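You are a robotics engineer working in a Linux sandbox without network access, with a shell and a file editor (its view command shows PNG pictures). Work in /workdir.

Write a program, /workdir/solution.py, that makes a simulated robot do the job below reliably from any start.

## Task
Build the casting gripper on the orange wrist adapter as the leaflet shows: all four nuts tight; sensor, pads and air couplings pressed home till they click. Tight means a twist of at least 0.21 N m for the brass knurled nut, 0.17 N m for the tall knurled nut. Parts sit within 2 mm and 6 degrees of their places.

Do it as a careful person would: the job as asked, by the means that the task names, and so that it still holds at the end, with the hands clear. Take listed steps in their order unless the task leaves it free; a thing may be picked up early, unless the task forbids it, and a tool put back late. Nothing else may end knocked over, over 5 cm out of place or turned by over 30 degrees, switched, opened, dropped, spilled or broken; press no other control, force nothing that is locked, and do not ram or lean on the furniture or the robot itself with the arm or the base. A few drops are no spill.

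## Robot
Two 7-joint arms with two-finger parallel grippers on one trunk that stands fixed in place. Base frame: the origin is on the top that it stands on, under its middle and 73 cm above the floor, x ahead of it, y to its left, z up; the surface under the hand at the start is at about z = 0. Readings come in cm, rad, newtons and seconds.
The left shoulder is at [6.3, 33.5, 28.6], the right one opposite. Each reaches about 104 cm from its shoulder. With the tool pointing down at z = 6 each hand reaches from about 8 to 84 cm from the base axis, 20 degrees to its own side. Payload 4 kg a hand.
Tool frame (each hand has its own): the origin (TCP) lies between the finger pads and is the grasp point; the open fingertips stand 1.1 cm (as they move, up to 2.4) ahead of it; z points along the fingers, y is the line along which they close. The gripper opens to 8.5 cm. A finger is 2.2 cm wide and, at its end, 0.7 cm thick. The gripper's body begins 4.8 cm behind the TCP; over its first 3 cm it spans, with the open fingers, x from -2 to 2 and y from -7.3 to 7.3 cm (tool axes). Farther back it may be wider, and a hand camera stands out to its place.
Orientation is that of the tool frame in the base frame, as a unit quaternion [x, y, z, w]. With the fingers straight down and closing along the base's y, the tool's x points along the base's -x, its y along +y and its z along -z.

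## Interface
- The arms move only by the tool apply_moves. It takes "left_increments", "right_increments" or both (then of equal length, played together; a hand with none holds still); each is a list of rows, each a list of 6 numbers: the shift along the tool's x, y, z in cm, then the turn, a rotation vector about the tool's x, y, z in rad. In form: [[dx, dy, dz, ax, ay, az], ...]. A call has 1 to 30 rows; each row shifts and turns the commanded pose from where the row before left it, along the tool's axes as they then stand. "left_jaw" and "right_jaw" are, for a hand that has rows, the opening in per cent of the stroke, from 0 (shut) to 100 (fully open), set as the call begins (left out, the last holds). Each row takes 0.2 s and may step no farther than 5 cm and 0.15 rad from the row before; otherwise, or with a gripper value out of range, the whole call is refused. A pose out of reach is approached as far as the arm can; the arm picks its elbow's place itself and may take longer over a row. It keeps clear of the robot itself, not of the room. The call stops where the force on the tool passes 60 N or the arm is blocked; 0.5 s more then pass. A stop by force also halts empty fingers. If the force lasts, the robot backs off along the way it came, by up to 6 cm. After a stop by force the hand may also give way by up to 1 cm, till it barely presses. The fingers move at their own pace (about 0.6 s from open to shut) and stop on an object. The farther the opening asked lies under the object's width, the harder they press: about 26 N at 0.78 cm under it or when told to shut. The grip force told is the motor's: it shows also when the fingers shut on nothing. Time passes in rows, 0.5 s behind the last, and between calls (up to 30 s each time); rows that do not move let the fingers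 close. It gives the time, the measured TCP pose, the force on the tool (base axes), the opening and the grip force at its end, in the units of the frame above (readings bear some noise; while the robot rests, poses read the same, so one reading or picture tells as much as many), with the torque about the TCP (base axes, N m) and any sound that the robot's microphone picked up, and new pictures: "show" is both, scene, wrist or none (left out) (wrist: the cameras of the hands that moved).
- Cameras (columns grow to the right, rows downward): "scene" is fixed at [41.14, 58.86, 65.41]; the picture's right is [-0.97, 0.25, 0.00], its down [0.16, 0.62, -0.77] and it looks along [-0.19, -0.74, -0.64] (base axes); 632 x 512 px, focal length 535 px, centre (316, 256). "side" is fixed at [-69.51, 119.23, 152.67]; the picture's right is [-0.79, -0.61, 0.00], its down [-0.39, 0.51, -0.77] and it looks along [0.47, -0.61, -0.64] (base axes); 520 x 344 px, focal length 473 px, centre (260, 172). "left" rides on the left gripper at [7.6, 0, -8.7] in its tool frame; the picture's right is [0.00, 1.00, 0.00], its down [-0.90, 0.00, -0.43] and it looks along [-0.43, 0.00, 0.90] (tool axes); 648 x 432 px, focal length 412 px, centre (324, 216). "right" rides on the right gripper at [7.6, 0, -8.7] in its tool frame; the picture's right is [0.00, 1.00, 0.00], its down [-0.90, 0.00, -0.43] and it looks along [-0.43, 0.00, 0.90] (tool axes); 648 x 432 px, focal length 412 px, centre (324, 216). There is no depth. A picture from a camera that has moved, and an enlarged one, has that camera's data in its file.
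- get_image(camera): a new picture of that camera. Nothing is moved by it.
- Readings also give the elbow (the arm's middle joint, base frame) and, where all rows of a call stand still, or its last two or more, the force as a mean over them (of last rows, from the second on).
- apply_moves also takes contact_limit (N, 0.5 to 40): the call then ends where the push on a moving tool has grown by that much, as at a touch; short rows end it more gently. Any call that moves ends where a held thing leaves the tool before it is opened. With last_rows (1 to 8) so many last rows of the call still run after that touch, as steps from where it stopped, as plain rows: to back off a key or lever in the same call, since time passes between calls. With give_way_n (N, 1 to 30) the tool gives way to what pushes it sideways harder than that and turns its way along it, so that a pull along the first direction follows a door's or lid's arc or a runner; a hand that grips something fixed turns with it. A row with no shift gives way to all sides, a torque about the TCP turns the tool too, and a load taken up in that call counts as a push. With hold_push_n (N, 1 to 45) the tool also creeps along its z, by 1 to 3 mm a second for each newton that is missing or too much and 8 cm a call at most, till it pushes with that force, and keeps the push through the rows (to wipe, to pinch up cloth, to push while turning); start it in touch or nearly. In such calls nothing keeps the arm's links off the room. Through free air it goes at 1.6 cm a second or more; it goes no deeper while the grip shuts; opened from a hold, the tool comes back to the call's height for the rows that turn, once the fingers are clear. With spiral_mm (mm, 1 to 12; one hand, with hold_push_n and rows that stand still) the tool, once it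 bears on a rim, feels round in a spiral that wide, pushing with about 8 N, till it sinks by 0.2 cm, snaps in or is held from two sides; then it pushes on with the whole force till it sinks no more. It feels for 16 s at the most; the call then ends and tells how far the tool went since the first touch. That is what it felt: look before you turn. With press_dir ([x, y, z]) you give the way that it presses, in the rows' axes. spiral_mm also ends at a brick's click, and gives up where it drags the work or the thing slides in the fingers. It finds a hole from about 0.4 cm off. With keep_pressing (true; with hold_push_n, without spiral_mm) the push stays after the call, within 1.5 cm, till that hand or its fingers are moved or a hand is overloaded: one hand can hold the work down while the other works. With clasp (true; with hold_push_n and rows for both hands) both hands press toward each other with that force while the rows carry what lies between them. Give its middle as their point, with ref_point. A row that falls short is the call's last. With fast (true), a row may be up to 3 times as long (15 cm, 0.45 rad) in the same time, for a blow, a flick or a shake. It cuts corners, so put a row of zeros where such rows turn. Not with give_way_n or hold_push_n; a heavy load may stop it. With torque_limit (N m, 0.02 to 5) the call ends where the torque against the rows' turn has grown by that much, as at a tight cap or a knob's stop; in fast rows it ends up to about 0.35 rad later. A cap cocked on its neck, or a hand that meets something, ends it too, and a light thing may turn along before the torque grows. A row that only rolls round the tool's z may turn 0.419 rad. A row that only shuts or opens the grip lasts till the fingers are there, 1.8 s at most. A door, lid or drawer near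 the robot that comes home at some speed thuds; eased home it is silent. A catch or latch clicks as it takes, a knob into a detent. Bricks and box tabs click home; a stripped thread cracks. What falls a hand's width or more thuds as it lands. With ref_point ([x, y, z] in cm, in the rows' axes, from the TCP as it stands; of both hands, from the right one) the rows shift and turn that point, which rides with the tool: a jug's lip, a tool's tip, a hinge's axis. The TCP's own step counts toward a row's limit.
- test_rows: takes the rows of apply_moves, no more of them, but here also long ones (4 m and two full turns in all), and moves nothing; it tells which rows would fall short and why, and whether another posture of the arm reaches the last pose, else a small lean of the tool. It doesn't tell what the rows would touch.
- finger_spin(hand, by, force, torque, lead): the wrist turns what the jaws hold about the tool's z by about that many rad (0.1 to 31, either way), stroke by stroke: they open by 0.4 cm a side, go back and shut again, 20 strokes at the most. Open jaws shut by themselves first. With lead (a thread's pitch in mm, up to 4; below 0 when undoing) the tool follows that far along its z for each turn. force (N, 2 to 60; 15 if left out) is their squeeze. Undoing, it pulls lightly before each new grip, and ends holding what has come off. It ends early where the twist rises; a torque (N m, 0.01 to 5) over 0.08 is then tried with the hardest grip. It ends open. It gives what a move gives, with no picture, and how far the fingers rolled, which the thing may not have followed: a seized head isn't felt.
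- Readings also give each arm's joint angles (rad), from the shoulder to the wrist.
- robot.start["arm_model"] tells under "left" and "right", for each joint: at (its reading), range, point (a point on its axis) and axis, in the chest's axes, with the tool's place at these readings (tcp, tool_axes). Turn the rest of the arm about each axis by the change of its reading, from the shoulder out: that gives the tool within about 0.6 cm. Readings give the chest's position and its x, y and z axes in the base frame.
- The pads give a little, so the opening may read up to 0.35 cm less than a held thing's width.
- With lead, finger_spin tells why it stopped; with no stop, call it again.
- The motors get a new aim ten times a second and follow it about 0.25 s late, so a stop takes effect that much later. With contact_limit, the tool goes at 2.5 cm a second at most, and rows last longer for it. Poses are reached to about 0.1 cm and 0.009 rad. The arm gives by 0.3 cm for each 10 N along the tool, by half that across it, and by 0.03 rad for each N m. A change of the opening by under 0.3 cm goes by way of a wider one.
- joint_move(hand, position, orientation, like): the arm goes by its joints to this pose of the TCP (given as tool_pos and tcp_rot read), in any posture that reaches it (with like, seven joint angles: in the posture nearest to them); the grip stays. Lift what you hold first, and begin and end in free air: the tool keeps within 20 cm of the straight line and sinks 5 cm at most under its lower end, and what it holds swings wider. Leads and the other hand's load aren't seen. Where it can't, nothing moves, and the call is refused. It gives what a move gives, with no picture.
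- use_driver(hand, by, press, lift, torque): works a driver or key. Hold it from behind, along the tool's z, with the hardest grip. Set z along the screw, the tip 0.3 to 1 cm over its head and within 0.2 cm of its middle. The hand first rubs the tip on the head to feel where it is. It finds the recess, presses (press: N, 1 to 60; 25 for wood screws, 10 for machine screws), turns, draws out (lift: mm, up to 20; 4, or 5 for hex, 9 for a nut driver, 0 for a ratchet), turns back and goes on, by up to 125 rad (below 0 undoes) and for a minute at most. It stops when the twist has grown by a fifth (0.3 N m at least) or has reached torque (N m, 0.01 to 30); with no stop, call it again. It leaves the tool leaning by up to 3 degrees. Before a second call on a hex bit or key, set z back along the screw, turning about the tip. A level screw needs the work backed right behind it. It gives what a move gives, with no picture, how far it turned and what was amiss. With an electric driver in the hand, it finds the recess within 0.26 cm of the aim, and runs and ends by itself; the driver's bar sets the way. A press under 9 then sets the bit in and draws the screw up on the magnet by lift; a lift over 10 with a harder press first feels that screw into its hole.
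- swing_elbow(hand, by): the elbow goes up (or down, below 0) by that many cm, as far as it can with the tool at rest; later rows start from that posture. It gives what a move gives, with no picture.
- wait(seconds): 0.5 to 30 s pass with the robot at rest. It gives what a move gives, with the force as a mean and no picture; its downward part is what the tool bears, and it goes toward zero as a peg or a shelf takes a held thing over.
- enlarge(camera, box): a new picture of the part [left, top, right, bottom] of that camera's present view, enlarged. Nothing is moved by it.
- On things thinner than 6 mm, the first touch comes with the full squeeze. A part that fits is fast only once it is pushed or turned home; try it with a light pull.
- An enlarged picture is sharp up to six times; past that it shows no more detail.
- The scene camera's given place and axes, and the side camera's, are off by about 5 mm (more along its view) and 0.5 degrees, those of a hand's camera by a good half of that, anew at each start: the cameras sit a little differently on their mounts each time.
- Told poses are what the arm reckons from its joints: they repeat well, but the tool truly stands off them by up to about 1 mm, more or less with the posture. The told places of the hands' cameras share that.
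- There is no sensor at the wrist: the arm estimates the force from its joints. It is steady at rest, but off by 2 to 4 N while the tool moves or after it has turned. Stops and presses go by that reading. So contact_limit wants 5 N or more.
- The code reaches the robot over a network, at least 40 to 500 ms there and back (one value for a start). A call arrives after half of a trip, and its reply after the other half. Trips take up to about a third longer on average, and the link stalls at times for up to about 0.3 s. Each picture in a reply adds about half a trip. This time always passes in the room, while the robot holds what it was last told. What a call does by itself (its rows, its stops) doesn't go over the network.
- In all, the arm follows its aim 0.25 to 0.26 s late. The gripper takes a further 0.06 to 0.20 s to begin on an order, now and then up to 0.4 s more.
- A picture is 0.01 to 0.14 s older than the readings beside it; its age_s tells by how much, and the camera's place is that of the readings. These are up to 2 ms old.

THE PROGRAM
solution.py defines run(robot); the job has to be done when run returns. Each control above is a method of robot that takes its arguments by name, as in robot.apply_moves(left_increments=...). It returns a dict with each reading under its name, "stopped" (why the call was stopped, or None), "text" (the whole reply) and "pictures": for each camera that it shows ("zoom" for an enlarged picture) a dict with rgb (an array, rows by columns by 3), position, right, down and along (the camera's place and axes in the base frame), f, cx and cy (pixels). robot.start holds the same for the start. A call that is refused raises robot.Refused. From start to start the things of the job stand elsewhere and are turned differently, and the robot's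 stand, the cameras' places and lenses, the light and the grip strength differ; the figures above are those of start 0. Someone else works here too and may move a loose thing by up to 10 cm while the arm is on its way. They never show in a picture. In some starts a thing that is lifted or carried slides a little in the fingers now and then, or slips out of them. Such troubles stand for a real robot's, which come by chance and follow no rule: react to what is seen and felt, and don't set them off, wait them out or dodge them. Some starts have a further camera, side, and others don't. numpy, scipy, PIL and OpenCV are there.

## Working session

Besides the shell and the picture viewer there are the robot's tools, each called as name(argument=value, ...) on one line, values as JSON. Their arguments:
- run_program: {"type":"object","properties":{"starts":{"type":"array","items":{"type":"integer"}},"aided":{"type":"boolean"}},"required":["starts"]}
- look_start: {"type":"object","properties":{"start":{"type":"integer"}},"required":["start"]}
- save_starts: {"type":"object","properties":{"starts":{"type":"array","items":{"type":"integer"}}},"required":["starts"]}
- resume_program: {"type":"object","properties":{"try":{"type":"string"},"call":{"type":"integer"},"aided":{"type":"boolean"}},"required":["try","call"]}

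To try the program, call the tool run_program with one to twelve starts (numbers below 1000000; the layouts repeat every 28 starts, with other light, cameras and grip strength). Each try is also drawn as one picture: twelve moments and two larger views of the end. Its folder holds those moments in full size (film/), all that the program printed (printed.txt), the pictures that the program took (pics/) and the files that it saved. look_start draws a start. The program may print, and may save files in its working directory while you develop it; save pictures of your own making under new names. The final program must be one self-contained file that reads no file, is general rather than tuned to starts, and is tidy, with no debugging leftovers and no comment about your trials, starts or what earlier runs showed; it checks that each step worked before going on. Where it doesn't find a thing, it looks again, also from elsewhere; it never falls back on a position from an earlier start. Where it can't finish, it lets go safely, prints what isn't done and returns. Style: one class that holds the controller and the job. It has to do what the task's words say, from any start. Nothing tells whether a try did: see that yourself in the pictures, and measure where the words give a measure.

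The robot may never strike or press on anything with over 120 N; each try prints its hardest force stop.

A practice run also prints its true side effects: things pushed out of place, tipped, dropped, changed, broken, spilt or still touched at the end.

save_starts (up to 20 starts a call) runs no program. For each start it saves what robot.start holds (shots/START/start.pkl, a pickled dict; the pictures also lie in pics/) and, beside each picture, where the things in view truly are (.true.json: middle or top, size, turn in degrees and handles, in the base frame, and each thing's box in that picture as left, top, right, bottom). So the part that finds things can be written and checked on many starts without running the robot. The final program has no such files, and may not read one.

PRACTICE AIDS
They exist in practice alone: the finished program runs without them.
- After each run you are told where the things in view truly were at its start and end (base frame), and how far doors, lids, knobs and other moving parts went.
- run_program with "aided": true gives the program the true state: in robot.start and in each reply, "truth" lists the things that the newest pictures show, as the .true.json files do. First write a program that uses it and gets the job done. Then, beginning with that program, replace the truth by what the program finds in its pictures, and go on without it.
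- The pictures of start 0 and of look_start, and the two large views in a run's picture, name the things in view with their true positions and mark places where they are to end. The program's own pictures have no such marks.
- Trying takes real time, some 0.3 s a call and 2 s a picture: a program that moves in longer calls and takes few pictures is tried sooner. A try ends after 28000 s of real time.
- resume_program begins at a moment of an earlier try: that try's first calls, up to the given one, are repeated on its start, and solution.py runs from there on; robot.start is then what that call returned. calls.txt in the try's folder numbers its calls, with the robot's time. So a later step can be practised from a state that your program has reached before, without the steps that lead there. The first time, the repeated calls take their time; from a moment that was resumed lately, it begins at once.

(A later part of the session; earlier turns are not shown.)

```bash
cd /workdir; cat dev/p6_motion.py; cat dev/w1.py; cat dev/lg.sh dev/mk.sh
```

```text
class CastingGripperJob:
    """The controller of both arms, and the job that they do. A step that goes wrong raises a RuntimeError."""

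    def __init__(self, robot):
        self.robot, self.readings = robot, dict(robot.start)
        self.arms = {hand: read_arm(robot.start, hand) for hand in HANDS}
        self.lenses = {hand: [robot.start["pictures"][hand][key] for key in ("f", "cx", "cy")] for hand in HANDS}
        self.errors = {hand: Record(mount=np.eye(4), offset=np.zeros(3), bias=np.zeros(3), pairs=[]) for hand in HANDS}
        self.aims = {hand: self.told(hand) for hand in HANDS}
        self.openings = dict.fromkeys(HANDS, WIDE_OPEN)
        self.held = dict.fromkeys(HANDS)
        self.dead_ends = {hand: [] for hand in HANDS}
        self.random = np.random.default_rng(0)
        self.sounds = ""
        self.adapter, self.steps, self.last_seen = None, leaflet_steps(), {}
        self.room, self.furniture, self.loose, self.fitted = [thing(TABLE, pose())], [], [], []

    # ------------------------------------------------------------ readings and controls

    def call(self, control, **arguments):
        try:
            reply = getattr(self.robot, control)(**arguments)
        except self.robot.Refused as refusal:
            raise RuntimeError(f"{control} was refused: {refusal}") from refusal
        self.readings.update(reply)
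        self.sounds += str(reply.get("heard", ""))
        return reply

    def told(self, hand):
        return pose(self.readings[f"{hand}_tool_pos"], Rotation.from_quat(self.readings[f"{hand}_tcp_rot"]).as_matrix())

    def correction(self, hand):
        return self.errors[hand].offset + self.errors[hand].bias

    def tool(self, hand):
        return shifted(self.told(hand), self.correction(hand))

    def aim(self, hand):
        return shifted(self.aims[hand], self.correction(hand))

    def joints(self, hand):
        return np.array(self.readings[f"{hand}_joint angles"])

    def width(self, hand):
        return self.readings[f"{hand}_grip_width"]

    def send(self, hand, path, **options):
        """Has the arm play up to 30 rows, given as the told poses that they join; tells why it was stopped, if it was."""
        stopped = self.call("apply_moves", **{f"{hand}_increments": rows_along(path)}, **options)["stopped"] or ""
        self.aims[hand] = self.told(hand) if stopped else path[-1]
        if "on the row's line" in stopped:
            near = min(through(path, step=0.02, swing=0.01), key=lambda passed: np.dot(apart(passed, self.told(hand)), (1, 2)))
            way = unit((path[1] - path[0])[:3, 3])
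            self.aims[hand] = shifted(near, way * min(way @ (self.told(hand) - near)[:3, 3], 0))
        self.check_hold(hand, stopped)
        return stopped

    def play(self, hand, path, opening=None, **options):
        """Leads the tool along a path of poses; tells whether a limit among the options stopped it.

        An arm that is held up otherwise goes a little way back, and shuns that posture for a while.
        """
        path, at = [self.aims[hand]] + [shifted(step, -self.correction(hand)) for step in path], 0
        if opening is not None:
            self.openings[hand] = opening
            options[f"{hand}_jaw"] = float(np.clip(opening / WIDE_OPEN * 100, 0, 100))
        while at < len(path) - 1:
            stopped = self.send(hand, path[at:at + 31], **options)
            reached = at + np.argmin([np.dot(apart(passed, self.told(hand)), (1, 30)) for passed in path[at:at + 31]])
            if "asked" in stopped:
                return True
            if "left the tool" in stopped:
                path, at = [self.aims[hand]] + through([self.aims[hand]] + path[reached:]), 0
            elif stopped or np.dot(apart(self.told(hand), self.aims[hand]), (1, 8)) > 1.8:
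                self.dead_ends[hand].append(link_balls(self.arms[hand], self.joints(hand)[None])[0])
                self.send(hand, [self.told(hand)] + through([self.told(hand)] + path[:reached or 1][::-1][:5])[:30])
                raise RuntimeError(f"the {hand} arm was held up ({stopped or 'it fell short'})")
            else:
                at += 30
        return False

    def check_hold(self, hand, stopped):
        part = self.held[hand]
        if part and (self.width(hand) < part.grip.width / 2 or "left the tool" in str(stopped)):
            part.frame, self.held[hand] = self.tool(hand) @ part.in_hand, None
            self.lose(part)
            raise RuntimeError(f"the {part.kind} slipped out of the {hand} hand")

    def move(self, hand, goal, opening=None, step=4.8, **options):
        return self.play(hand, line(self.aim(hand), goal, step), opening, **options)

    def look(self, hand, target=None, span=None):
        """A view from a hand's camera; with a target, enlarged to show span cm around it."""
        picture = None
        if target is not None:
            x, y, depth = local(self.tool(hand) @ CAMERA, target)
            scale, centre = self.lenses[hand][0] / max(depth, 1), np.array(self.lenses[hand][1:])
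            half = centre * max(span * scale / centre[1], 1 / 3)
            if half[1] < 0.85 * centre[1]:
                middle = np.clip(centre + np.array([x, y]) * scale, half, 2 * centre - half)
                picture = self.call("enlarge", camera=hand, box=[int(v) for v in (*middle - half, *middle + half)])["pictures"]["zoom"]
        view = make_view(picture or self.call("get_image", camera=hand)["pictures"][hand], hand, self.errors[hand])
        view.tool = tool_by_camera(view.told, self.told(hand), self.errors[hand])
        view.screens = [thing(finger_screen(round(max(self.width(hand), 0), 1)), view.tool)]
        view.robot = np.vstack([MAST, *map(column_balls, self.arms.values()), self.arm_balls(OTHER[hand], self.joints(OTHER[hand]))[0]])
        return view

    # ------------------------------------------------------------ moving through free space

    def scenery(self, without=None):
        """The known things on the table."""
        return [t for t in self.furniture + self.fitted + self.loose if t is not without]

    def things(self, without=None):
        return self.room + self.scenery(without)

    def arm_balls(self, hand, joints):
        """Balls that fill an arm, its hand and what it holds, for rows of joint angles."""
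        joints, part = np.atleast_2d(joints), self.held[hand]
        tools = forward(self.arms[hand], joints)[0]
        load = [placed(tools @ part.in_hand, part_balls(part.shape))] if part else []
        return np.hstack([hands_at(tools, self.width(hand)), link_balls(self.arms[hand], joints), *load])

    def clearance(self, hand, tools, joints, openings, things):
        """For each pose, how far the arm stays from the things, the robot's standing parts and where it was once blocked."""
        palm, links = hands_at(tools, openings), link_balls(self.arms[hand], joints)
        standing = np.vstack([MAST, column_balls(self.arms[OTHER[hand]])])
        return np.min([gap_to_things(palm, things), gap_to_things(links, things) - 1,
                       gap_to_balls(np.hstack([palm, links]), standing) - SELF_GAP,
                       gap_to_balls(palm, column_balls(self.arms[hand])) - SELF_GAP,
                       *(np.linalg.norm(links - end, axis=2).max(axis=1) - 5 for end in self.dead_ends[hand])], axis=0)

    def room_at(self, hand, tools, openings, things):
        """The clearance at each pose (-FAR where the arm can't take it), and the joint angles there."""
        tools = np.array(tools)
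        joints, room = postures(self.arms[hand], tools)
        gaps, good = np.full(len(tools), -FAR), room > 0.08
        if good.any():
            gaps[good] = self.clearance(hand, tools[good], joints[good], np.broadcast_to(openings, len(tools))[good], things)
        return gaps, joints

    def surroundings(self):
        """What a travelling hand keeps clear of: the things, and the layers over them in which a stray part may lie."""
        layers = [thing(CLUTTER, pose())]
        if self.last_seen:
            layers.append(thing(HALO, shifted(self.adapter.frame, max(carry(t.frame, t.shape.high)[2] for t in self.fitted) * EZ)))
        return layers + self.things()

    def effort(self, hand, joints):
        """About how many seconds the arm needs to get to these joint angles."""
        return np.abs((joints - self.joints(hand)) * [2, 2, 1, 1.5, 1, 1, 1]).max(axis=-1) / 0.7

    def ways(self, hand, goal):
        """Paths to a goal, from the straight and low ones to detours."""
        arm, here = self.arms[hand], self.aim(hand)
        least = min(here[2, 3], goal[2, 3])
        for level in [least] + [z for z in (13, 17, 22, 28, 35) if z > least + 2]:
            rise, arrival = line(here, raised(here, level)), raised(goal, level)
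            (last,), room = postures(arm, [arrival])
            if room[0] > 0:
                across = sweep(arm, follow(arm, self.joints(hand), rise)[0][-1], last)[:-1]
                yield through([here] + rise * int(level > here[2, 3]) + across + [arrival] + [goal] * int(level > goal[2, 3]))
        first, last = self.joints(hand), postures(arm, [goal])[0][0]
        for _ in range(25):
            via = (first + last) / 2 + self.random.normal([0, -0.2, 0, 0, 0, 0, 0], [0.3, 0.2, 0, 0.3, 0.2, 0.3, 0.3])
            yield through([here] + sweep(arm, first, via) + sweep(arm, via, last)[:-1] + [goal])

    def route(self, hand, goal, opening):
        """A path toward the goal that keeps clear of everything, or None. It ends early where the elbow would sag."""
        arm, part, things, best = self.arms[hand], self.held[hand], self.surroundings(), (-np.inf, None)
        other = self.arm_balls(OTHER[hand], self.joints(OTHER[hand]))[0]
        standing = np.vstack([MAST, *map(column_balls, self.arms.values())])
        for path in self.ways(hand, goal):
            joints, misses = follow(arm, self.joints(hand), path)
            sags = sag(arm, joints)
            rows = 1 + np.argmax(np.append(sags[1:-1] > max(MOST_SAG, sags[0] + 2), True))
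            joints = joints[:rows + 1]
            cramped = joint_room(arm, joints[1:]).min() < min(0.03, joint_room(arm, joints[0]))
            twisted = np.abs(joints[:, 2]).max() > max(MOST_TWIST, abs(joints[0, 2]) + 0.1)
            if misses[:rows + 1].max() > 2e-3 or cramped or twisted:
                continue
            joints = np.insert(joints, range(1, len(joints)), (joints[1:] + joints[:-1]) / 2, axis=0)
            joints = np.vstack([joints, postures(arm, through(path[rows - 1:], step=2.4) + [goal])[0]])
            tools, between = forward(arm, joints)[0], gap_to_balls(self.arm_balls(hand, joints), other) - SELF_GAP
            if between[-1] < 0:
                return None
            gaps = np.minimum(self.clearance(hand, tools, joints, opening, things), between)
            if part:
                load = placed(tools @ part.in_hand, part_balls(part.shape))
                gaps = np.min([gaps, gap_to_things(load, things), gap_to_balls(load, standing) - SELF_GAP], axis=0)
            ramps = [gaps[end] - 0.15 + 0.1 * np.linalg.norm(tools[:, :3, 3] - tools[end, :3, 3], axis=1) for end in (0, -1)]
            slack = np.min(gaps - np.minimum(2.0, np.minimum(*ramps)))
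            if slack >= 0:
                return path[:rows]
            if gaps.min() > min(0.8, gaps[0] - 0.15, gaps[-1] - 0.15) and slack > best[0]:
                best = slack, path[:rows]
        return best[1]

    def raise_elbow(self, hand):
        if sag(self.arms[hand], self.joints(hand))[0] > 2:
            self.check_hold(hand, self.call("swing_elbow", hand=hand, by=40)["stopped"])

    def reach(self, hand, goal, opening=None):
        """Takes the hand to a goal through free air, raising the elbow as it sags; tells whether it got there."""
        width = self.width(hand) if self.held[hand] else self.openings[hand] if opening is None else opening
        self.raise_elbow(hand)
        if abs(self.joints(hand)[2]) > MOST_TWIST + 0.4:
            self.set_posture(hand)
        for _ in range(6):
            path = self.route(hand, goal, width)
            if not path:
                break
            self.play(hand, path, opening)
            self.raise_elbow(hand)
            distance, twist = apart(self.tool(hand), goal)
            if distance < 0.4 and twist < 0.03:
                return True
            if np.linalg.norm(self.readings[f"{hand}_ft_force"]) > 18:
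                raise RuntimeError(f"the {hand} hand met something on its way")
            if np.allclose(path[-1], goal):
                self.aims[hand] = self.told(hand)
        return False

    def make_way(self, hand, swept):
        """Takes an arm to a place of rest, well away from the swept balls."""
        arm = self.arms[hand]
        side = np.sign(arm.shoulder[1])
        rests = [pose(arm.shoulder + reach * heading(side * a) + up * EZ, axes_from(-EZ, heading(side * a + roll)))
                 for a in np.arange(-0.3, 1.8, 0.3) for reach, up in ((30, 3), (20, 10), (13, 20)) for roll in (-1.2, 0, 1.2)]
        gaps, joints = self.room_at(hand, rests, WIDE_OPEN, self.surroundings())
        worth = np.minimum(gap_to_balls(self.arm_balls(hand, joints), swept), 25) - self.effort(hand, joints) - tightness(gaps)
        rests = [rests[i] for i in sorted(np.flatnonzero(gaps > 1), key=lambda i: -worth[i])[:8]]
        if not any(self.reach(hand, rest) for rest in rests):
            self.set_posture(hand, rests)

    def set_posture(self, hand, rests=None):
        """Lifts the hand into free air and brings the arm, by its joints, into a plain posture: at one of the rests, or near by."""
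        arm, here = self.arms[hand], self.tool(hand)
        lifts = [line(here, shifted(raised(here, 36), pull * unit((arm.shoulder - here[:3, 3]) * [1, 1, 0]))) for pull in (0, 10, 20)]
        self.play(hand, min(lifts, key=lambda lift: follow(arm, self.joints(hand), lift)[1].max() > 2e-3), contact_limit=20)
        self.raise_elbow(hand)
        bearing = np.arctan2(*(self.tool(hand)[:3, 3] - arm.shoulder)[1::-1])
        rests = rests or [pose(arm.shoulder + 31 * heading(a) + 8 * EZ, axes_from(-EZ, heading(a + roll)))
                          for a in np.clip(bearing + np.array([0, -0.5, 0.5]), -1.5, 1.5) for roll in (-1.5, 0, 1.5)]
        gaps, joints = self.room_at(hand, rests, WIDE_OPEN, self.surroundings())
        for index in sorted(np.flatnonzero(gaps > 1), key=lambda i: self.effort(hand, joints[i]) + tightness(gaps[i])):
            with contextlib.suppress(RuntimeError):
                stopped = self.call("joint_move", hand=hand, position=rests[index][:3, 3].tolist(), like=joints[index].tolist(),
                                    orientation=Rotation.from_matrix(rests[index][:3, :3]).as_quat().tolist())["stopped"]
                self.aims[hand] = self.told(hand) if stopped else rests[index]
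                return

    def travel(self, hand, goal, opening=None):
        """Takes the hand to a goal through free air; the other arm makes way if need be."""
        other, there = OTHER[hand], postures(self.arms[hand], [goal])[0][0]
        for attempt in range(3):
            swept = self.arm_balls(hand, np.linspace(self.joints(hand), there, 8)).reshape(-1, 4)
            if gap_to_balls(self.arm_balls(other, self.joints(other)), swept)[0] < 7 + 5 * attempt:
                self.make_way(other, swept)
            if attempt == 2:
                self.set_posture(hand)
            if self.reach(hand, goal, opening):
                return
        raise RuntimeError(f"the {hand} hand finds no way to {goal[:3, 3].round()}")

    def go_and_look(self, hands, viewpoints, target=None, span=None):
        """A view from the handiest usable viewpoint, or None; viewpoints are pairs of a pose and a cost in seconds."""
        options = []
        for hand in hands:
            gaps, joints = self.room_at(hand, [tool for tool, _ in viewpoints], WIDE_OPEN, self.surroundings())
            options += [(viewpoints[i][1] + self.effort(hand, joints[i]) + tightness(gaps[i]), hand, i) for i in np.flatnonzero(gaps > 1)]
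        for _, hand, index in sorted(options)[:3]:
            try:
                self.travel(hand, viewpoints[index][0], WIDE_OPEN)
            except RuntimeError:
                continue
            return self.look(hand, target, span)
        return None


# ================================================================ development wrapper
RESUME = None
ONLY = None
LADDER = {}
TRIALS = ()
DROP = {145: 1.2, 147: -1.3}


def run(robot):
    import pickle, traceback, os, time, sys, io
    np.set_printoptions(precision=2, suppress=True, linewidth=200)
    G = globals(); here = os.getcwd(); os.makedirs('v', exist_ok=True)
    named = {id(G[k]): k for k in ('ADAPTER', 'TABLE', 'WALLS', 'NEIGHBOUR', 'CABINET', 'CLUTTER', 'LEAFLET', 'LEAFLET_ZONE', 'BOARD')}
    named.update({id(s): 'S:' + k for k, s in SHAPES.items()})
    out = open('log.txt', 'w'); N = Record(calls=0, views=0, depth=0, truth={}, cpu=time.process_time())
    class P(pickle.Pickler):
        def persistent_id(s, o):
            if id(o) in named: return named[id(o)]
            if o is robot: return 'robot'
            if isinstance(o, Record) and hasattr(o, 'layers') and hasattr(o, 'file'): return ('view', o.file, o.camera.tolist(), o.doubt)
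    def load_view(f):
        v = Record(**U(open(f + '.pkl', 'rb')).load()); v.rgb = cv2.imread(f + '.png')[..., ::-1].copy()
        v.layers = [edge_layer(v.rgb, s) for s in (1, 2, 4)]; v.tones = v.layers[0].tones; return v
    class U(pickle.Unpickler):
        def persistent_load(s, k):
            if k == 'robot': return robot
            if isinstance(k, tuple): v = load_view(k[1]); v.camera = np.array(k[2]); v.doubt = k[3]; return v
            return SHAPES[k[2:]] if k.startswith('S:') else G[k]
    def log(*a): print('%4d %6.1f' % (N.calls, J.readings['t']), '  ' * N.depth, *a, file=out, flush=True)
    def short(x):
        if isinstance(x, np.ndarray) and x.shape == (4, 4): return '%s/%s' % (x[:3, 3], np.degrees([angle(x[:3, 2], EZ), np.arctan2(x[1, 0], x[0, 0])]).round(1))
        if isinstance(x, np.ndarray) and x.size > 9: return '[..]'
        if isinstance(x, Record):
            if hasattr(x, 'layers'): return 'v%s' % os.path.basename(x.file)
            if hasattr(x, 'grip') and hasattr(x, 'gap'): return 'plan(%s %s c%.0f g%.2f tool %s open %.1f place %s)' % (x.hand, short(x.part), x.cost, x.gap, short(x.part.frame @ x.grip.tool), x.grip.opening, short(x.place))
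            if hasattr(x, 'number'): return 'step%d:%s' % (x.number, x.kind)
            if hasattr(x, 'shape'): return '%s@%s T%.0f s%.1f' % (x.kind, middle_of(x), np.degrees(tilt_of(x)), getattr(x, 'score', 0))
            return '.'
        if isinstance(x, (list, tuple)): return '[' + ','.join(map(short, x)) + ']' if len(x) < 4 else '[%d]' % len(x)
        if isinstance(x, (float, np.floating)): return '%.2f' % x
        return getattr(x, '__name__', None) or str(x)[:150]
    NAMES = {'ring': 'centring ring', 'body': 'gripper body', 'brass nut': 'brass knurled nut', 'sensor': 'part sensor', 'finger': 'gripper finger', 'tall nut': 'tall knurled nut', 'pad': 'nylon finger pad', 'blue coupling': 'blue air coupling', 'red coupling': 'red air coupling'}
    def versus(kind, frame):
        m = carry(frame, SHAPES[kind].middle); ts = [t for t in J.readings.get('truth') or [] if t['name'] == NAMES[kind]]
        if not ts: return 'no truth'
        t = min(ts, key=lambda t: np.linalg.norm(t['centre'] - m))
        return 'est-true %s tilt %.1f true %s yaw %.1f true %s' % (m - t['centre'], np.degrees(angle(frame[:3, 2], EZ)), t['tilt'], np.degrees(np.arctan2(frame[1, 0], frame[0, 0])), t['yaw'])
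    class Dev(CastingGripperJob):
        def call(s, control, **k):
            r = CastingGripperJob.call(s, control, **k); N.calls += 1
            if r.get('heard'): log('HEARD', r['heard'])
            if r.get('stopped') and 'asked' not in r['stopped']: log('STOPPED', r['stopped'][:120])
            if control in ('swing_elbow', 'joint_move'): log(control, s.joints(k['hand']).round(1), 'sag %.1f' % sag(s.arms[k['hand']], s.joints(k['hand']))[0])
            if control == 'finger_spin': log('spin', r['stopped'], r.get('fingers rolled'), r.get('strokes'), s.joints(k['hand']), s.tool(k['hand'])[:3, 3], 'w', s.width(k['hand']))
            return r
        def play(s, hand, path, opening=None, **k):
            try: r = 'EXC'; r = CastingGripperJob.play(s, hand, path, opening, **k); return r
            finally:
                T, A = s.tool(hand), s.aim(hand)
                log('play', hand[0], len(path), short(opening), {a: short(b) for a, b in k.items()} or '', 'at', T[:3, 3], 'err', T[:3, 3] - A[:3, 3], (1000 * turn_vector(T[:3, :3] @ A[:3, :3].T)).round().astype(int),
                    'F', np.round(s.readings[hand + '_ft_force']).astype(int), 'Tz', s.readings[hand + '_torque'][2], 'w', s.width(hand), 'q', s.joints(hand).round(1), 'STOP' if r is True else r or '')
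        def look(s, hand, target=None, span=None):
            v = CastingGripperJob.look(s, hand, target, span); N.views += 1; v.file = '%s/v/%03d' % (here, N.views)
            cv2.imwrite(v.file + '.png', v.rgb[..., ::-1]); d = {k: x for k, x in vars(v).items() if k not in ('rgb', 'layers', 'tones')}
            d.update(truth=s.readings.get('truth'), things=[thing(t.shape, t.frame, t.kind) for t in s.furniture + s.fitted + s.loose], held=s.held[hand] and thing(s.held[hand].shape, v.tool @ s.held[hand].in_hand, s.held[hand].kind))
            P(open(v.file + '.pkl', 'wb')).dump(d); log('look', hand[0], 'v%03d' % N.views, 'cam-tcp', v.tool[:3, 3] - s.tool(hand)[:3, 3]); return v
        def confirm(s, part, view):
            before = part.frame; CastingGripperJob.confirm(s, part, view); log('moved', short(apart(before, part.frame)), short(part), versus(part.kind, part.frame))
        def measure_hold(s, hand, view):
            p = s.held[hand]; b = p.in_hand; r = CastingGripperJob.measure_hold(s, hand, view)
            log('in hand change', carry(p.in_hand, p.shape.middle) - carry(b, p.shape.middle), np.degrees(turn_vector(p.in_hand[:3, :3] @ b[:3, :3].T)), 'agree', np.round(agreement(p.shape, view.tool @ p.in_hand, [view]), 1), versus(p.kind, view.tool @ p.in_hand)); return r
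        def seen_motion(s, view, step, screens):
            m = CastingGripperJob.seen_motion(s, view, step, screens); f = s.seat(step); log('seat motion', (m @ f)[:3, 3] - f[:3, 3], (1000 * turn_vector(m[:3, :3])).round()); return m
        def seen_in_seat(s, hand, step, seat):
            r = CastingGripperJob.seen_in_seat(s, hand, step, seat); log('seen-seat', r is seat, *([versus(step.kind, r), (r - seat)[:3, 3]] if r is not None else [])); return r
        def lower(s, hand, by, step, force):
            return CastingGripperJob.lower(s, hand, by, step, force)
        def height(s, hand, place):
            h = CastingGripperJob.height(s, hand, place); log('off', (s.tool(hand) @ s.held[hand].in_hand)[:3, 3] - place[:3, 3]) if N.last != N.calls else 0; N.last = N.calls; return h
        def examine(s, spot, kinds, far, least_views=1):
            n = len(s.loose); r = CastingGripperJob.examine(s, spot, kinds, far, least_views)
            log('examined', spot, *([short(s.loose[-1]), versus(s.loose[-1].kind, s.loose[-1].frame)] if len(s.loose) > n else ['nothing'])); return r
        def tighten(s, hand, step, seat):
            if step.number != LADDER.get(int(here.split('start')[-1])): return CastingGripperJob.tighten(s, hand, step, seat)
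            kind = KINDS[step.kind]
            for tq in (0.07, 0.12, 0.17, 0.21, 0.26, 0.32, 0.42, 0.55, 0.7, 0.9, 1.2):
                s.move(hand, s.nut_grip(hand, step, seat), kind.width + 0.7, step=1.0)
                r = s.call("finger_spin", hand=hand, by=16 if tq < .1 else 3, force=15, torque=tq, lead=1.0)
                s.aims[hand], s.openings[hand] = s.told(hand), s.width(hand)
                s.call('get_image', camera=hand); log('LADDER', tq, r['stopped'], r.get('fingers rolled'), r.get('strokes'), versus(step.kind, seat), r['text'][:400].replace('\n', ' ') if tq == .21 else '')
                if 'crack' in s.sounds: break
            return True
        def fit_part(s, hand, step):
            if step.kind not in TRIALS: return CastingGripperJob.fit_part(s, hand, step)
            G['trials'](s, hand, step, log, versus, NAMES)
        def insert(s, hand, step):
            roll = DROP.pop(int(here.split('start')[-1]), None) if step.kind == 'body' else None
            if roll:
                part = s.held[hand]; grip = Record(tool=inverse(part.in_hand), opening=6, rest=pose(5 * EZ, turn(roll * EY)))
                place = next(s.free_places(hand, part, grip, s.things())); log('DROP at', short(place))
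                s.travel(hand, shifted(place, 4 * EZ) @ grip.tool); s.move(hand, place @ grip.tool)
                part.frame = place; s.release(hand, 8); s.lose(part); s.withdraw(hand); raise RuntimeError('dropped on purpose')
            return CastingGripperJob.insert(s, hand, step)
        def survey(s):
            if not s.adapter: CastingGripperJob.survey(s); log('adapter', short(s.adapter.frame), 'missing', s.missing())
        def persist(s, work, *a):
            if (a and a[0].part) or (work.__name__ == 'clear_adapter' and s.steps[0].part): return
            if a and ONLY is not None and a[0].number > ONLY: raise KeyboardInterrupt
            CastingGripperJob.persist(s, work, *a)
    N.last = -1
    def checkpoint(name):
        J.readings.pop('pictures', None); P(open('%s/ck%04d.pkl' % (here, N.calls), 'wb')).dump(vars(J))
    def traced(name):
        f = getattr(Dev, name)
        def g(s, *a, **k):
            if name in ('advance', 'clear_adapter', 'recover'): checkpoint(name)
            log('>', name, *map(short, a)); N.depth += 1; c = time.process_time()
            try: r = f(s, *a, **k)
            except RuntimeError as e: N.depth -= 1; log('!', name, e); raise
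            N.depth -= 1
            if r is not None and name not in ('advance',): log('<', name, short(r), 'cpu %.0f' % (time.process_time() - c))
            return r
        g.__name__ = name; setattr(Dev, name, g)
    for name in TRACED: traced(name)
    if robot.start['t'] > 0:
        J = Dev.__new__(Dev); vars(J).update(U(open(RESUME, 'rb')).load()); J.readings.update(robot.start); N.calls = int(RESUME[-8:-4])
    else:
        J = Dev(robot)
    try:
        J.build()
    except (Exception, KeyboardInterrupt):
        log(traceback.format_exc()); print(traceback.format_exc()[-300:])
    print('t %.0f calls %d cpu %.0f' % (J.readings['t'], N.calls, time.process_time() - N.cpu))


TRACED = ('advance', 'clear_adapter', 'recover', 'take', 'put_down', 'put_aside', 'drag', 'insert', 'enter', 'feel_for_seat', 'press_home', 'run_down', 'tighten', 'roll_room',
          'search', 'search_gripper', 'resume', 'work_in', 'take_stock', 'plan_for', 'make_way', 'set_posture', 'stand_clear')
#!/bin/sh
# lg.sh run from to [full]: compact log between call numbers
awk -v a=$2 -v b=$3 '$1>=a && $1<=b' /workdir/runs/$1/log.txt | sed -E 's/  +/ /g; s/\[ /[/g; s/ \]/]/g; s/stopped in row ([0-9]+) \([a-z]+ hand\):/STOP\1/; s/the force on the tool changed.*/contact/; s/ None / /; s/cam-tcp.*//; s/cpu 0$//; s/.contact_limit.: /cl/; s/.torque_limit.: /tl/' | if [ -z "$4" ]; then grep -v -E "> (plan_for|take|insert|enter|roll_room|make_way) |< (enter|insert|roll_room)|seat motion" | sed -E 's/ err \[[^]]*\] \[[^]]*\]//; s/ q \[[^]]*\]//; s/ Tz [-0-9.]*//' | grep -v -E "^ ?[0-9]+ [0-9.]+ play [lr] [0-9]+ ([0-9.]+ )?at .* w [0-9.]+ *$"; else cat; fi | cut -c1-210
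#!/bin/sh
# usage: mk.sh [final | dev [checkpoint [last step]]]
cd /workdir/dev; P="p0_head p1_shapes p2_parts p3_vision p4_space p5_find p5b_identify p5c_grasp p6_motion p7_survey p8_plan p9_job"
if [ "$1" = final ]; then ./build.sh $P; else ./build.sh $P w1
[ -n "$2" ] && sed -i "s|^RESUME = None|RESUME = '/workdir/runs/$2.pkl'|" ../solution.py
[ -n "$3" ] && sed -i "s|^ONLY = None|ONLY = $3|" ../solution.py; fi; wc -l ../solution.py
```

```bash
cd /workdir; dev/lg.sh 020_start146 600 660 | cut -c1-230
```

```text
 600 1533.2 play r 1 {cl'15'} at [35.84 -35.42 17.01] F [-2 -1 -1] w 2.2 
 601 1534.1 play r 1 {cl'15'} at [35.76 -35.27 16.87] F [-1 0 1] w 2.2 
 602 1535.0 play r 1 {cl'15'} at [35.84 -35.4 16.99] F [1 -1 -1] w 2.2 
 602 1535.0 off [0.03 -0.04 1.32]
 603 1536.8 play r 7 {cl'6'} at [35.84 -35.35 16.44] F [-2 2 -1] w 2.2 STOP
 603 1536.8 off [0.02 0.01 0.77]
 604 1538.4 play r 4 {cl'12'} at [35.84 -35.37 15.74] F [-1 2 2] w 2.2 
 604 1538.4 off [0.02 -0.01 0.07]
 605 1540.8 HEARD snap
 605 1540.8 play r 8 {cl'22'} at [35.82 -35.39 15.13] F [1 -2 0] w 2.39 STOP
 606 1542.1 > press_home right step10:pad [35.82 -35.31 12.9]/[0. 45.]
 606 1542.1 < press_home True 
 608 1543.6 look r v107 
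 608 1543.6 seen-seat True est-true [0.03 0.01 0.05] tilt 0.0 true 0 yaw 45.0 true -3.0 [0. 0. 0.]
 608 1543.6 > advance step11:blue coupling
 608 1543.6 < plan_for plan(left blue coupling@[13.46 -0.28 1.66] T0 s15.1 c27 g0.58 tool [13.7 -0.14 4.21]/[173.1 30.] open 3.2 place None) 
 610 1547.5 look l v108 
 610 1547.5 moved [0.02,0.00] blue coupling@[13.48 -0.28 1.66] T0 s8.6 est-true [-0.02 0.12 -0.04] tilt 0.0 true 0 yaw 0.0 true -140.0
 612 1552.6 play l 2 {cl'9'} at [13.88 -0.17 4.18] F [-1 0 0] w 3.19 
 614 1557.6 play l 9 {cl'20'} at [13.96 -0.14 11.71] F [0 0 -1] w 1.77 
 618 1568.9 look l v109 
 618 1568.9 in hand change [-0. 0. -0.04] [0.22 0.77 -0.02] agree [6.7 16.1] est-true [-0.06 0.1 -0.05] tilt 1.0 true 1 yaw 120.2 true -20.0
 619 1572.0 play l 9 {cl'15'} at [30.01 -34.57 9.73] F [0 0 0] w 1.77 
 620 1572.9 play l 1 {cl'15'} at [29.79 -34.46 9.81] F [1 0 0] w 1.77 
 621 1573.9 play l 1 {cl'15'} at [29.68 -34.48 9.62] F [0 0 -1] w 1.77 
 622 1574.8 play l 1 {cl'15'} at [29.74 -34.44 9.72] F [-1 0 0] w 1.77 
 622 1574.8 off [-0.04 0.02 1.42]
 623 1577.1 play l 7 {cl'6'} at [29.83 -34.47 8.93] F [0 0 -2] w 1.77 STOP
 623 1577.1 off [0.05 -0. 0.63]
 624 1579.4 play l 8 {cl'22'} at [29.95 -34.56 8.73] F [0 5 14] w 1.77 
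 625 1581.0 > press_home left step11:blue coupling [30.34 -34.8 4.2]/[0. 120.]
 627 1583.5 play l 2 0 {cl'15'} at [30.57 -34.88 11.36] F [-1 1 2] w 0.0 
 628 1584.7 play l 1 0 {cl'15'} at [30.41 -34.7 11.14] F [1 0 0] w 0.0 
 629 1585.8 play l 1 0 {cl'15'} at [30.31 -34.74 11.09] F [0 -1 0] w 0.0 
 630 1586.7 play l 1 0 {cl'15'} at [30.35 -34.82 11.17] F [-1 0 -1] w 0.0 
 631 1590.7 HEARD snap
 632 1592.3 play l 16 {cl'28'} at [30.14 -34.83 9.91] F [1 0 11] w 0.0 EXC
 632 1592.3 ! press_home the left arm was held up (it fell short)
 632 1592.3 ! advance the left arm was held up (it fell short)
 632 1592.3 > recover
 634 1594.6 play l 6 at [30.09 -34.79 10.8] F [1 0 2] w 0.0 EXC
 634 1594.6 ! recover the left arm was held up (it fell short)
 634 1594.6 > recover
 636 1597.2 play l 6 at [30.04 -34.85 10.91] F [2 0 1] w 0.0 EXC
 636 1597.2 ! recover the left arm was held up (it fell short)
 636 1597.2 > recover
 638 1600.5 play l 6 at [30.11 -34.82 10.84] F [1 0 0] w 0.0 EXC
 638 1600.5 ! recover the left arm was held up (it fell short)
 638 1600.5 > recover
 640 1604.0 play l 6 at [30.09 -34.81 10.89] F [0 0 1] w 0.0 EXC
 640 1604.0 ! recover the left arm was held up (it fell short)
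 640 1604.0 > stand_clear
 640 1604.0 > recover
 642 1607.7 play l 6 at [30.13 -34.89 10.9] F [2 0 1] w 0.0 EXC
 642 1607.7 ! recover the left arm was held up (it fell short)
 642 1607.7 ! stand_clear the left arm was held up (it fell short)
 642 1607.7 > recover
 644 1612.1 play l 6 at [30.2 -34.87 10.67] F [0 0 0] w 0.0 EXC
 644 1612.1 ! recover the left arm was held up (it fell short)
 644 1612.1 > recover
 646 1615.3 play l 6 at [30.07 -34.85 10.89] F [2 0 2] w 0.0 EXC
 646 1615.3 ! recover the left arm was held up (it fell short)
 646 1615.3 > recover
 648 1618.5 play l 6 at [30.19 -34.87 10.87] F [1 0 1] w 0.0 EXC
 648 1618.5 ! recover the left arm was held up (it fell short)
 648 1618.5 > recover
 650 1621.5 play l 6 at [30.07 -34.79 10.82] F [1 1 1] w 0.0 EXC
 650 1621.5 ! recover the left arm was held up (it fell short)
```

```bash
cd /workdir; dev/lg.sh 020_start146 614 640 full | cut -c1-230; grep -n -E "^ *(631|632|633|634) " -A6 runs/020_start146/calls.txt | cut -c1-400 | head -40; cat dev/p0_head.py
```

```text
 614 1557.6 play l 9 {cl'20'} at [13.96 -0.14 11.71] err [0.23 -0. 0.] [1 0 -1] F [0 0 -1] Tz -0.38 w 1.77 q [1.3 0.4 0.1 2.2 -0.3 0.6 -1.5] 
 614 1557.6 > insert left step11:blue coupling
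 614 1557.6 > make_way right [..]
 615 1560.9 play r 12 at [13.13 -51.29 38.59] err [-0.14 0.35 0.02] [-2 -4 -6] F [1 -4 -1] Tz -0.13 w 2.96 q [-1.4 -0.3 -0.2 1.8 -0. 1.6 1.3] 
 617 1568.9 play l 31 at [30.14 -34.52 13.96] err [0.27 -0.03 0.07] [-4 3 2] F [0 -6 -6] Tz -0.07 w 1.77 q [1.1 1.2 -0.6 0.5 0.7 1.4 2.2] 
 618 1568.9 look l v109 
 618 1568.9 in hand change [-0. 0. -0.04] [0.22 0.77 -0.02] agree [6.7 16.1] est-true [-0.06 0.1 -0.05] tilt 1.0 true 1 yaw 120.2 true -20.0
 618 1568.9 seat motion [-0.08 -0. -0.04] [0. -1. 0.]
 618 1568.9 > enter left . [30.15 -34.7 4.16]/[0.1 120.]
 619 1572.0 play l 9 {cl'15'} at [30.01 -34.57 9.73] err [0.25 -0.09 0.04] [-5 4 3] F [0 0 0] Tz 0.1 w 1.77 q [1.1 1.2 -0.6 0.6 0.7 1.3 2.2] 
 620 1572.9 play l 1 {cl'15'} at [29.79 -34.46 9.81] err [0.28 -0.07 0.15] [-4 0 -1] F [1 0 0] Tz 0.04 w 1.77 q [1.1 1.2 -0.6 0.6 0.7 1.3 2.2] 
 621 1573.9 play l 1 {cl'15'} at [29.68 -34.48 9.62] err [0.2 -0.06 0.07] [-3 -3 3] F [0 0 -1] Tz -0.02 w 1.77 q [1.1 1.2 -0.6 0.6 0.7 1.3 2.2] 
 622 1574.8 play l 1 {cl'15'} at [29.74 -34.44 9.72] err [0.18 -0.02 0.1] [-8 1 -3] F [-1 0 0] Tz -0.13 w 1.77 q [1.1 1.2 -0.6 0.7 0.7 1.3 2.2] 
 622 1574.8 off [-0.04 0.02 1.42]
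 623 1577.1 play l 7 {cl'6'} at [29.83 -34.47 8.93] err [0.27 -0.05 0.] [-6 0 -1] F [0 0 -2] Tz 0.22 w 1.77 q [1.1 1.2 -0.6 0.7 0.7 1.3 2.2] STOP
 623 1577.1 off [0.05 -0. 0.63]
 623 1577.1 < enter True 
 623 1577.1 < insert [30.15 -34.7 4.16]/[0.1 120.] cpu 1
 624 1579.4 play l 8 {cl'22'} at [29.95 -34.56 8.73] err [0.39 -0.14 1.4] [-9 -3 3] F [0 5 14] Tz 0.07 w 1.77 q [1.1 1.2 -0.6 0.7 0.7 1.3 2.2] 
 625 1581.0 play l 1 2.60 at [29.95 -34.55 8.71] err [0.39 -0.13 1.38] [-9 -3 3] F [-1 0 0] Tz -0.06 w 2.56 q [1.1 1.2 -0.6 0.7 0.7 1.3 2.2] 
 625 1581.0 > press_home left step11:blue coupling [30.34 -34.8 4.2]/[0. 120.]
 626 1582.3 play l 3 at [29.77 -34.43 11.32] err [0.21 -0.01 0.13] [-2 1 3] F [1 0 0] Tz 0.01 w 2.56 q [1.1 1.2 -0.6 0.6 0.7 1.4 2.2] 
 627 1583.5 play l 2 0 {cl'15'} at [30.57 -34.88 11.36] err [0.23 -0.09 0.17] [-4 1 5] F [-1 1 2] Tz 0.05 w 0.0 q [1.2 1.4 -0.6 0.1 0.6 1.7 2.4] 
 628 1584.7 play l 1 0 {cl'15'} at [30.41 -34.7 11.14] err [0.3 0.01 0.11] [-6 0 2] F [1 0 0] Tz 0.04 w 0.0 q [1.2 1.3 -0.6 0.2 0.6 1.7 2.4] 
 629 1585.8 play l 1 0 {cl'15'} at [30.31 -34.74 11.09] err [0.26 0.06 0.01] [-6 0 -2] F [0 -1 0] Tz 0.01 w 0.0 q [1.2 1.3 -0.6 0.2 0.6 1.7 2.4] 
 630 1586.7 play l 1 0 {cl'15'} at [30.35 -34.82 11.17] err [0.27 0.04 -0.02] [-5 3 3] F [-1 0 -1] Tz -0.01 w 0.0 q [1.2 1.4 -0.6 0. 0.6 1.7 2.4] 
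 631 1590.7 HEARD snap
 632 1592.3 play l 16 {cl'28'} at [30.14 -34.83 9.91] err [0.06 0.03 -0.9] [-1 -4 -3] F [1 0 11] Tz -0.12 w 0.0 q [1.2 1.4 -0.6 0.2 0.6 1.7 2.4] EXC
 632 1592.3 ! press_home the left arm was held up (it fell short)
 632 1592.3 ! advance the left arm was held up (it fell short)
 632 1592.3 > recover
 634 1594.6 play l 6 at [30.09 -34.79 10.8] err [0.01 0.07 -0.01] [1 -2 -3] F [1 0 2] Tz -0.07 w 0.0 q [1.2 1.4 -0.6 0.1 0.6 1.7 2.4] EXC
 634 1594.6 ! recover the left arm was held up (it fell short)
 634 1594.6 > recover
 636 1597.2 play l 6 at [30.04 -34.85 10.91] err [-0.04 0.01 0.1] [1 -2 -1] F [2 0 1] Tz 0.11 w 0.0 q [1.2 1.4 -0.5 0.1 0.5 1.7 2.4] EXC
 636 1597.2 ! recover the left arm was held up (it fell short)
 636 1597.2 > recover
 638 1600.5 play l 6 at [30.11 -34.82 10.84] err [0.03 0.04 0.03] [-1 4 -1] F [1 0 0] Tz -0.05 w 0.0 q [1.2 1.4 -0.4 0.1 0.4 1.7 2.4] EXC
 638 1600.5 ! recover the left arm was held up (it fell short)
 638 1600.5 > recover
 640 1604.0 play l 6 at [30.09 -34.81 10.89] err [0.01 0.05 0.08] [-3 3 -1] F [0 0 1] Tz -0.18 w 0.0 q [1.2 1.3 -0.1 0.1 0.1 1.7 2.4] EXC
 640 1604.0 ! recover the left arm was held up (it fell short)
 640 1604.0 > stand_clear
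 640 1604.0 > recover
631:631 1590.7 s apply_moves
632:632 1592.3 s apply_moves
633:633 1593.7 s apply_moves
634:634 1594.6 s apply_moves
635-635 1596.1 s apply_moves
636-636 1597.2 s apply_moves
637-637 1599.0 s apply_moves
638-638 1600.5 s apply_moves
639-639 1602.8 s apply_moves
640-640 1604.0 s apply_moves
"""Builds the casting gripper on the orange wrist adapter, step by step as the leaflet shows.

Lengths are in cm, angles in rad and forces in N. A pose is a 4 x 4 matrix in the base frame.
"""
import contextlib
import functools
import itertools
from types import SimpleNamespace as Record

import cv2
import numpy as np
from scipy.spatial.distance import cdist
from scipy.spatial.transform import Rotation

HANDS = ("left", "right")
OTHER = dict(zip(HANDS, HANDS[::-1]))
EX, EY, EZ = np.eye(3)


# ---------------------------------------------------------------- poses

def unit(v):
    v = np.asarray(v, float)
    return v / np.maximum(np.linalg.norm(v, axis=-1, keepdims=True), 1e-12)


def turn(vector):
    return Rotation.from_rotvec(np.array(vector, float)).as_matrix()


def turn_vector(matrix):
    return Rotation.from_matrix(matrix).as_rotvec()


def angle(a, b):
    return np.arccos(np.clip(np.sum(unit(a) * unit(b), axis=-1), -1, 1))


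def heading(a):
    return np.array([np.cos(a), np.sin(a), 0.0])


def pose(place=(0, 0, 0), axes=None):
    result = np.eye(4)
    result[:3, 3] = place
    if axes is not None:
        result[:3, :3] = axes
    return result


def shifted(frame, by):
    return pose(by) @ frame


def inverse(frame):
    return pose(-frame[:3, 3] @ frame[:3, :3], frame[:3, :3].T)


def carry(frame, points):
    """Points of a frame, in the frame's parent."""
    return np.asarray(points) @ frame[:3, :3].T + frame[:3, 3]


def local(frame, points):
    """Points of the frame's parent, in the frame."""
    return (np.asarray(points) - frame[:3, 3]) @ frame[:3, :3]


def axes_from(z, x):
    """Axes with this z, and with x as near to the given one as can be."""
    z = unit(z)
    y = np.cross(z, x)
    y = unit(y if np.linalg.norm(y) > 1e-6 else np.cross(z, np.roll(z, 1) + [0.1, 0.2, 0.3]))
    return np.column_stack([np.cross(y, z), y, z])


def line(start, end, step=4.8, swing=0.145):
    """Evenly spaced poses that lead straight from one pose to another."""
    shift, vector = end[:3, 3] - start[:3, 3], turn_vector(start[:3, :3].T @ end[:3, :3])
    count = int(max(np.linalg.norm(shift) / step, np.linalg.norm(vector) / swing)) + 1
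    return [pose(start[:3, 3] + shift * k / count, start[:3, :3] @ turn(vector * k / count))
            for k in range(1, count + 1)]


def through(poses, **pace):
    """Poses that lead from the first of these through all the others."""
    return [step for start, end in zip(poses, poses[1:]) for step in line(start, end, **pace)]


def backed(frame, by):
    return frame @ pose((0, 0, -by))


def apart(a, b):
    """The distance between two poses, and the angle between them."""
    return np.linalg.norm(a[:3, 3] - b[:3, 3]), np.linalg.norm(turn_vector(a[:3, :3].T @ b[:3, :3]))


def rows_along(path):
    steps = [inverse(a) @ b for a, b in zip(path, path[1:])]
    return [[float(v) for v in (*s[:3, 3], *turn_vector(s[:3, :3]))] for s in steps]


# ---------------------------------------------------------------- arms

def read_arm(start, hand):
    """The arm's chain of joints in the base frame, stretched straight up. The wrist is kept bent to one side."""
    told = start["arm_model"][hand]
    chest = pose(start["chest position"], np.array(start["chest axes"]).T)
    arm = Record(points=carry(chest, told["point"]), axes=unit(np.array(told["axis"]) @ chest[:3, :3].T),
                 tool=chest @ pose(told["tcp"], np.array(told["tool_axes"]).T), limit=np.array(told["range"]))
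    tool, points, axes = forward(arm, -np.array([told["at"]]))
    arm.tool, arm.points, arm.axes = tool[0], points[0], axes[0]
    arm.tool[:3, :3] = turn(turn_vector(arm.tool[:3, :3]))
    arm.shoulder = np.append(arm.points[0, :2], arm.points[1, 2])
    arm.lengths = np.diff([*arm.points[1::2, 2], arm.tool[2, 3]])
    arm.limit[5, 0] = 0.12
    return arm


def forward(arm, joints):
    """Tool poses, joint places and joint axes for rows of joint angles."""
    count = len(joints)
    links = np.tile(np.eye(4), (count, 7, 1, 1))
    links[..., :3, :3] = turn((joints[..., None] * arm.axes).reshape(-1, 3)).reshape(count, 7, 3, 3)
    links[..., :3, 3] = arm.points - np.einsum("njab,jb->nja", links[..., :3, :3], arm.points)
    for j in range(1, 7):
        links[:, j] = links[:, j - 1] @ links[:, j]
    points = np.einsum("njab,jb->nja", links[..., :3, :3], arm.points) + links[..., :3, 3]
    return links[:, 6] @ arm.tool, points, np.einsum("njab,jb->nja", links[..., :3, :3], arm.axes)


def approach(arm, joints, goals, rounds):
    """Moves the joints toward the goals by least change, as the arm does; also tells what is left."""
    for _ in range(rounds):
        tools, points, axes = forward(arm, joints)
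        miss = np.hstack([(goals[:, :3, 3] - tools[:, :3, 3]) / 100,
                          turn_vector(goals[:, :3, :3] @ tools[:, :3, :3].transpose(0, 2, 1))])
        rates = np.concatenate([np.cross(axes, tools[:, None, :3, 3] - points) / 100, axes], axis=2)
        gain = np.linalg.solve(rates.transpose(0, 2, 1) @ rates + 1e-6 * np.eye(6), miss[..., None])
        joints = joints + np.clip((rates @ gain)[..., 0], -0.5, 0.5)
    return joints, np.linalg.norm(miss, axis=1)


def joint_room(arm, joints):
    """How far the joints stay from their ends; the elbow's angle, which the pose alone decides, needs less room."""
    return (np.minimum(joints - arm.limit[:, 0], arm.limit[:, 1] - joints) * [1, 1, 1, 3, 1, 1, 1]).min(axis=-1)


def postures(arm, goals):
    """Elbow-up joint angles for each goal, and how far they stay from the joints' ends (below 0: no posture)."""
    goals = np.asarray(goals)
    upper, fore, hand = arm.lengths
    wrist = goals[:, :3, 3] - hand * goals[:, :3, 2] - arm.shoulder
    reach = np.linalg.norm(wrist, axis=1)
    bend = np.arccos(np.clip((reach ** 2 - upper ** 2 - fore ** 2) / (2 * upper * fore), -0.95, 0.98))
    joints = np.zeros((len(goals), 7))
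    joints[:, 0] = np.arctan2(wrist[:, 1], wrist[:, 0]) * np.sign(arm.axes[0, 2])
    joints[:, 1] = angle(wrist, EZ) - np.arctan2(fore * np.sin(bend), upper + fore * np.cos(bend))
    joints[:, 3] = bend
    left = arm.tool[:3, :3] @ forward(arm, joints)[0][:, :3, :3].transpose(0, 2, 1) @ goals[:, :3, :3] @ arm.tool[:3, :3].T
    joints[:, 4] = np.arctan2(left[:, 1, 2], left[:, 0, 2]) * np.sign(arm.axes[4, 2])
    joints[:, 5] = np.arccos(np.clip(left[:, 2, 2], -1, 1))
    joints[:, 6] = np.arctan2(left[:, 2, 1], -left[:, 2, 0]) * np.sign(arm.axes[6, 2])
    joints, miss = approach(arm, joints, goals, 4)
    room = np.min([joint_room(arm, joints), joints[:, 3] - 0.35, 2.3 - np.abs(joints[:, 4]), joints[:, 5] - 0.2], axis=0)
    return joints, np.where(miss < 2e-3, room, -1.0)


def follow(arm, joints, path):
    """The joint angles that the arm passes along a path of poses, from these on, and what it misses each pose by."""
    passed = [(np.array([joints]), np.zeros(1))]
    for goal in path:
        passed.append(approach(arm, passed[-1][0], goal[None], 3))
    return [np.concatenate(column) for column in zip(*passed)]


def sag(arm, joints):
    """How much lower the elbow is than it could be with the same pose of the tool."""
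    shoulder, elbow, wrist = forward(arm, np.atleast_2d(joints))[1][:, 1::2].transpose(1, 0, 2)
    axis = unit(wrist - shoulder)
    spoke = np.cross(axis, np.cross(elbow - shoulder, axis))
    return np.linalg.norm(spoke, axis=1) * np.linalg.norm(axis[:, :2], axis=1) - spoke[:, 2]


def sweep(arm, start, end):
    """The poses that the tool passes while all joints turn evenly, a row apart."""
    shares = np.linspace(0, 1, 25)
    tools = forward(arm, start + shares[:, None] * (end - start))[0]
    turns = np.linalg.norm(turn_vector(tools[1:, :3, :3] @ tools[:-1, :3, :3].transpose(0, 2, 1)), axis=1)
    rows = np.append(0, np.cumsum(np.maximum(np.linalg.norm(np.diff(tools[:, :3, 3], axis=0), axis=1) / 4.6, turns / 0.14)))
    shares = np.interp(np.linspace(0, rows[-1], int(rows[-1]) + 2)[1:], rows, shares)
    return list(forward(arm, start + shares[:, None] * (end - start))[0])
```

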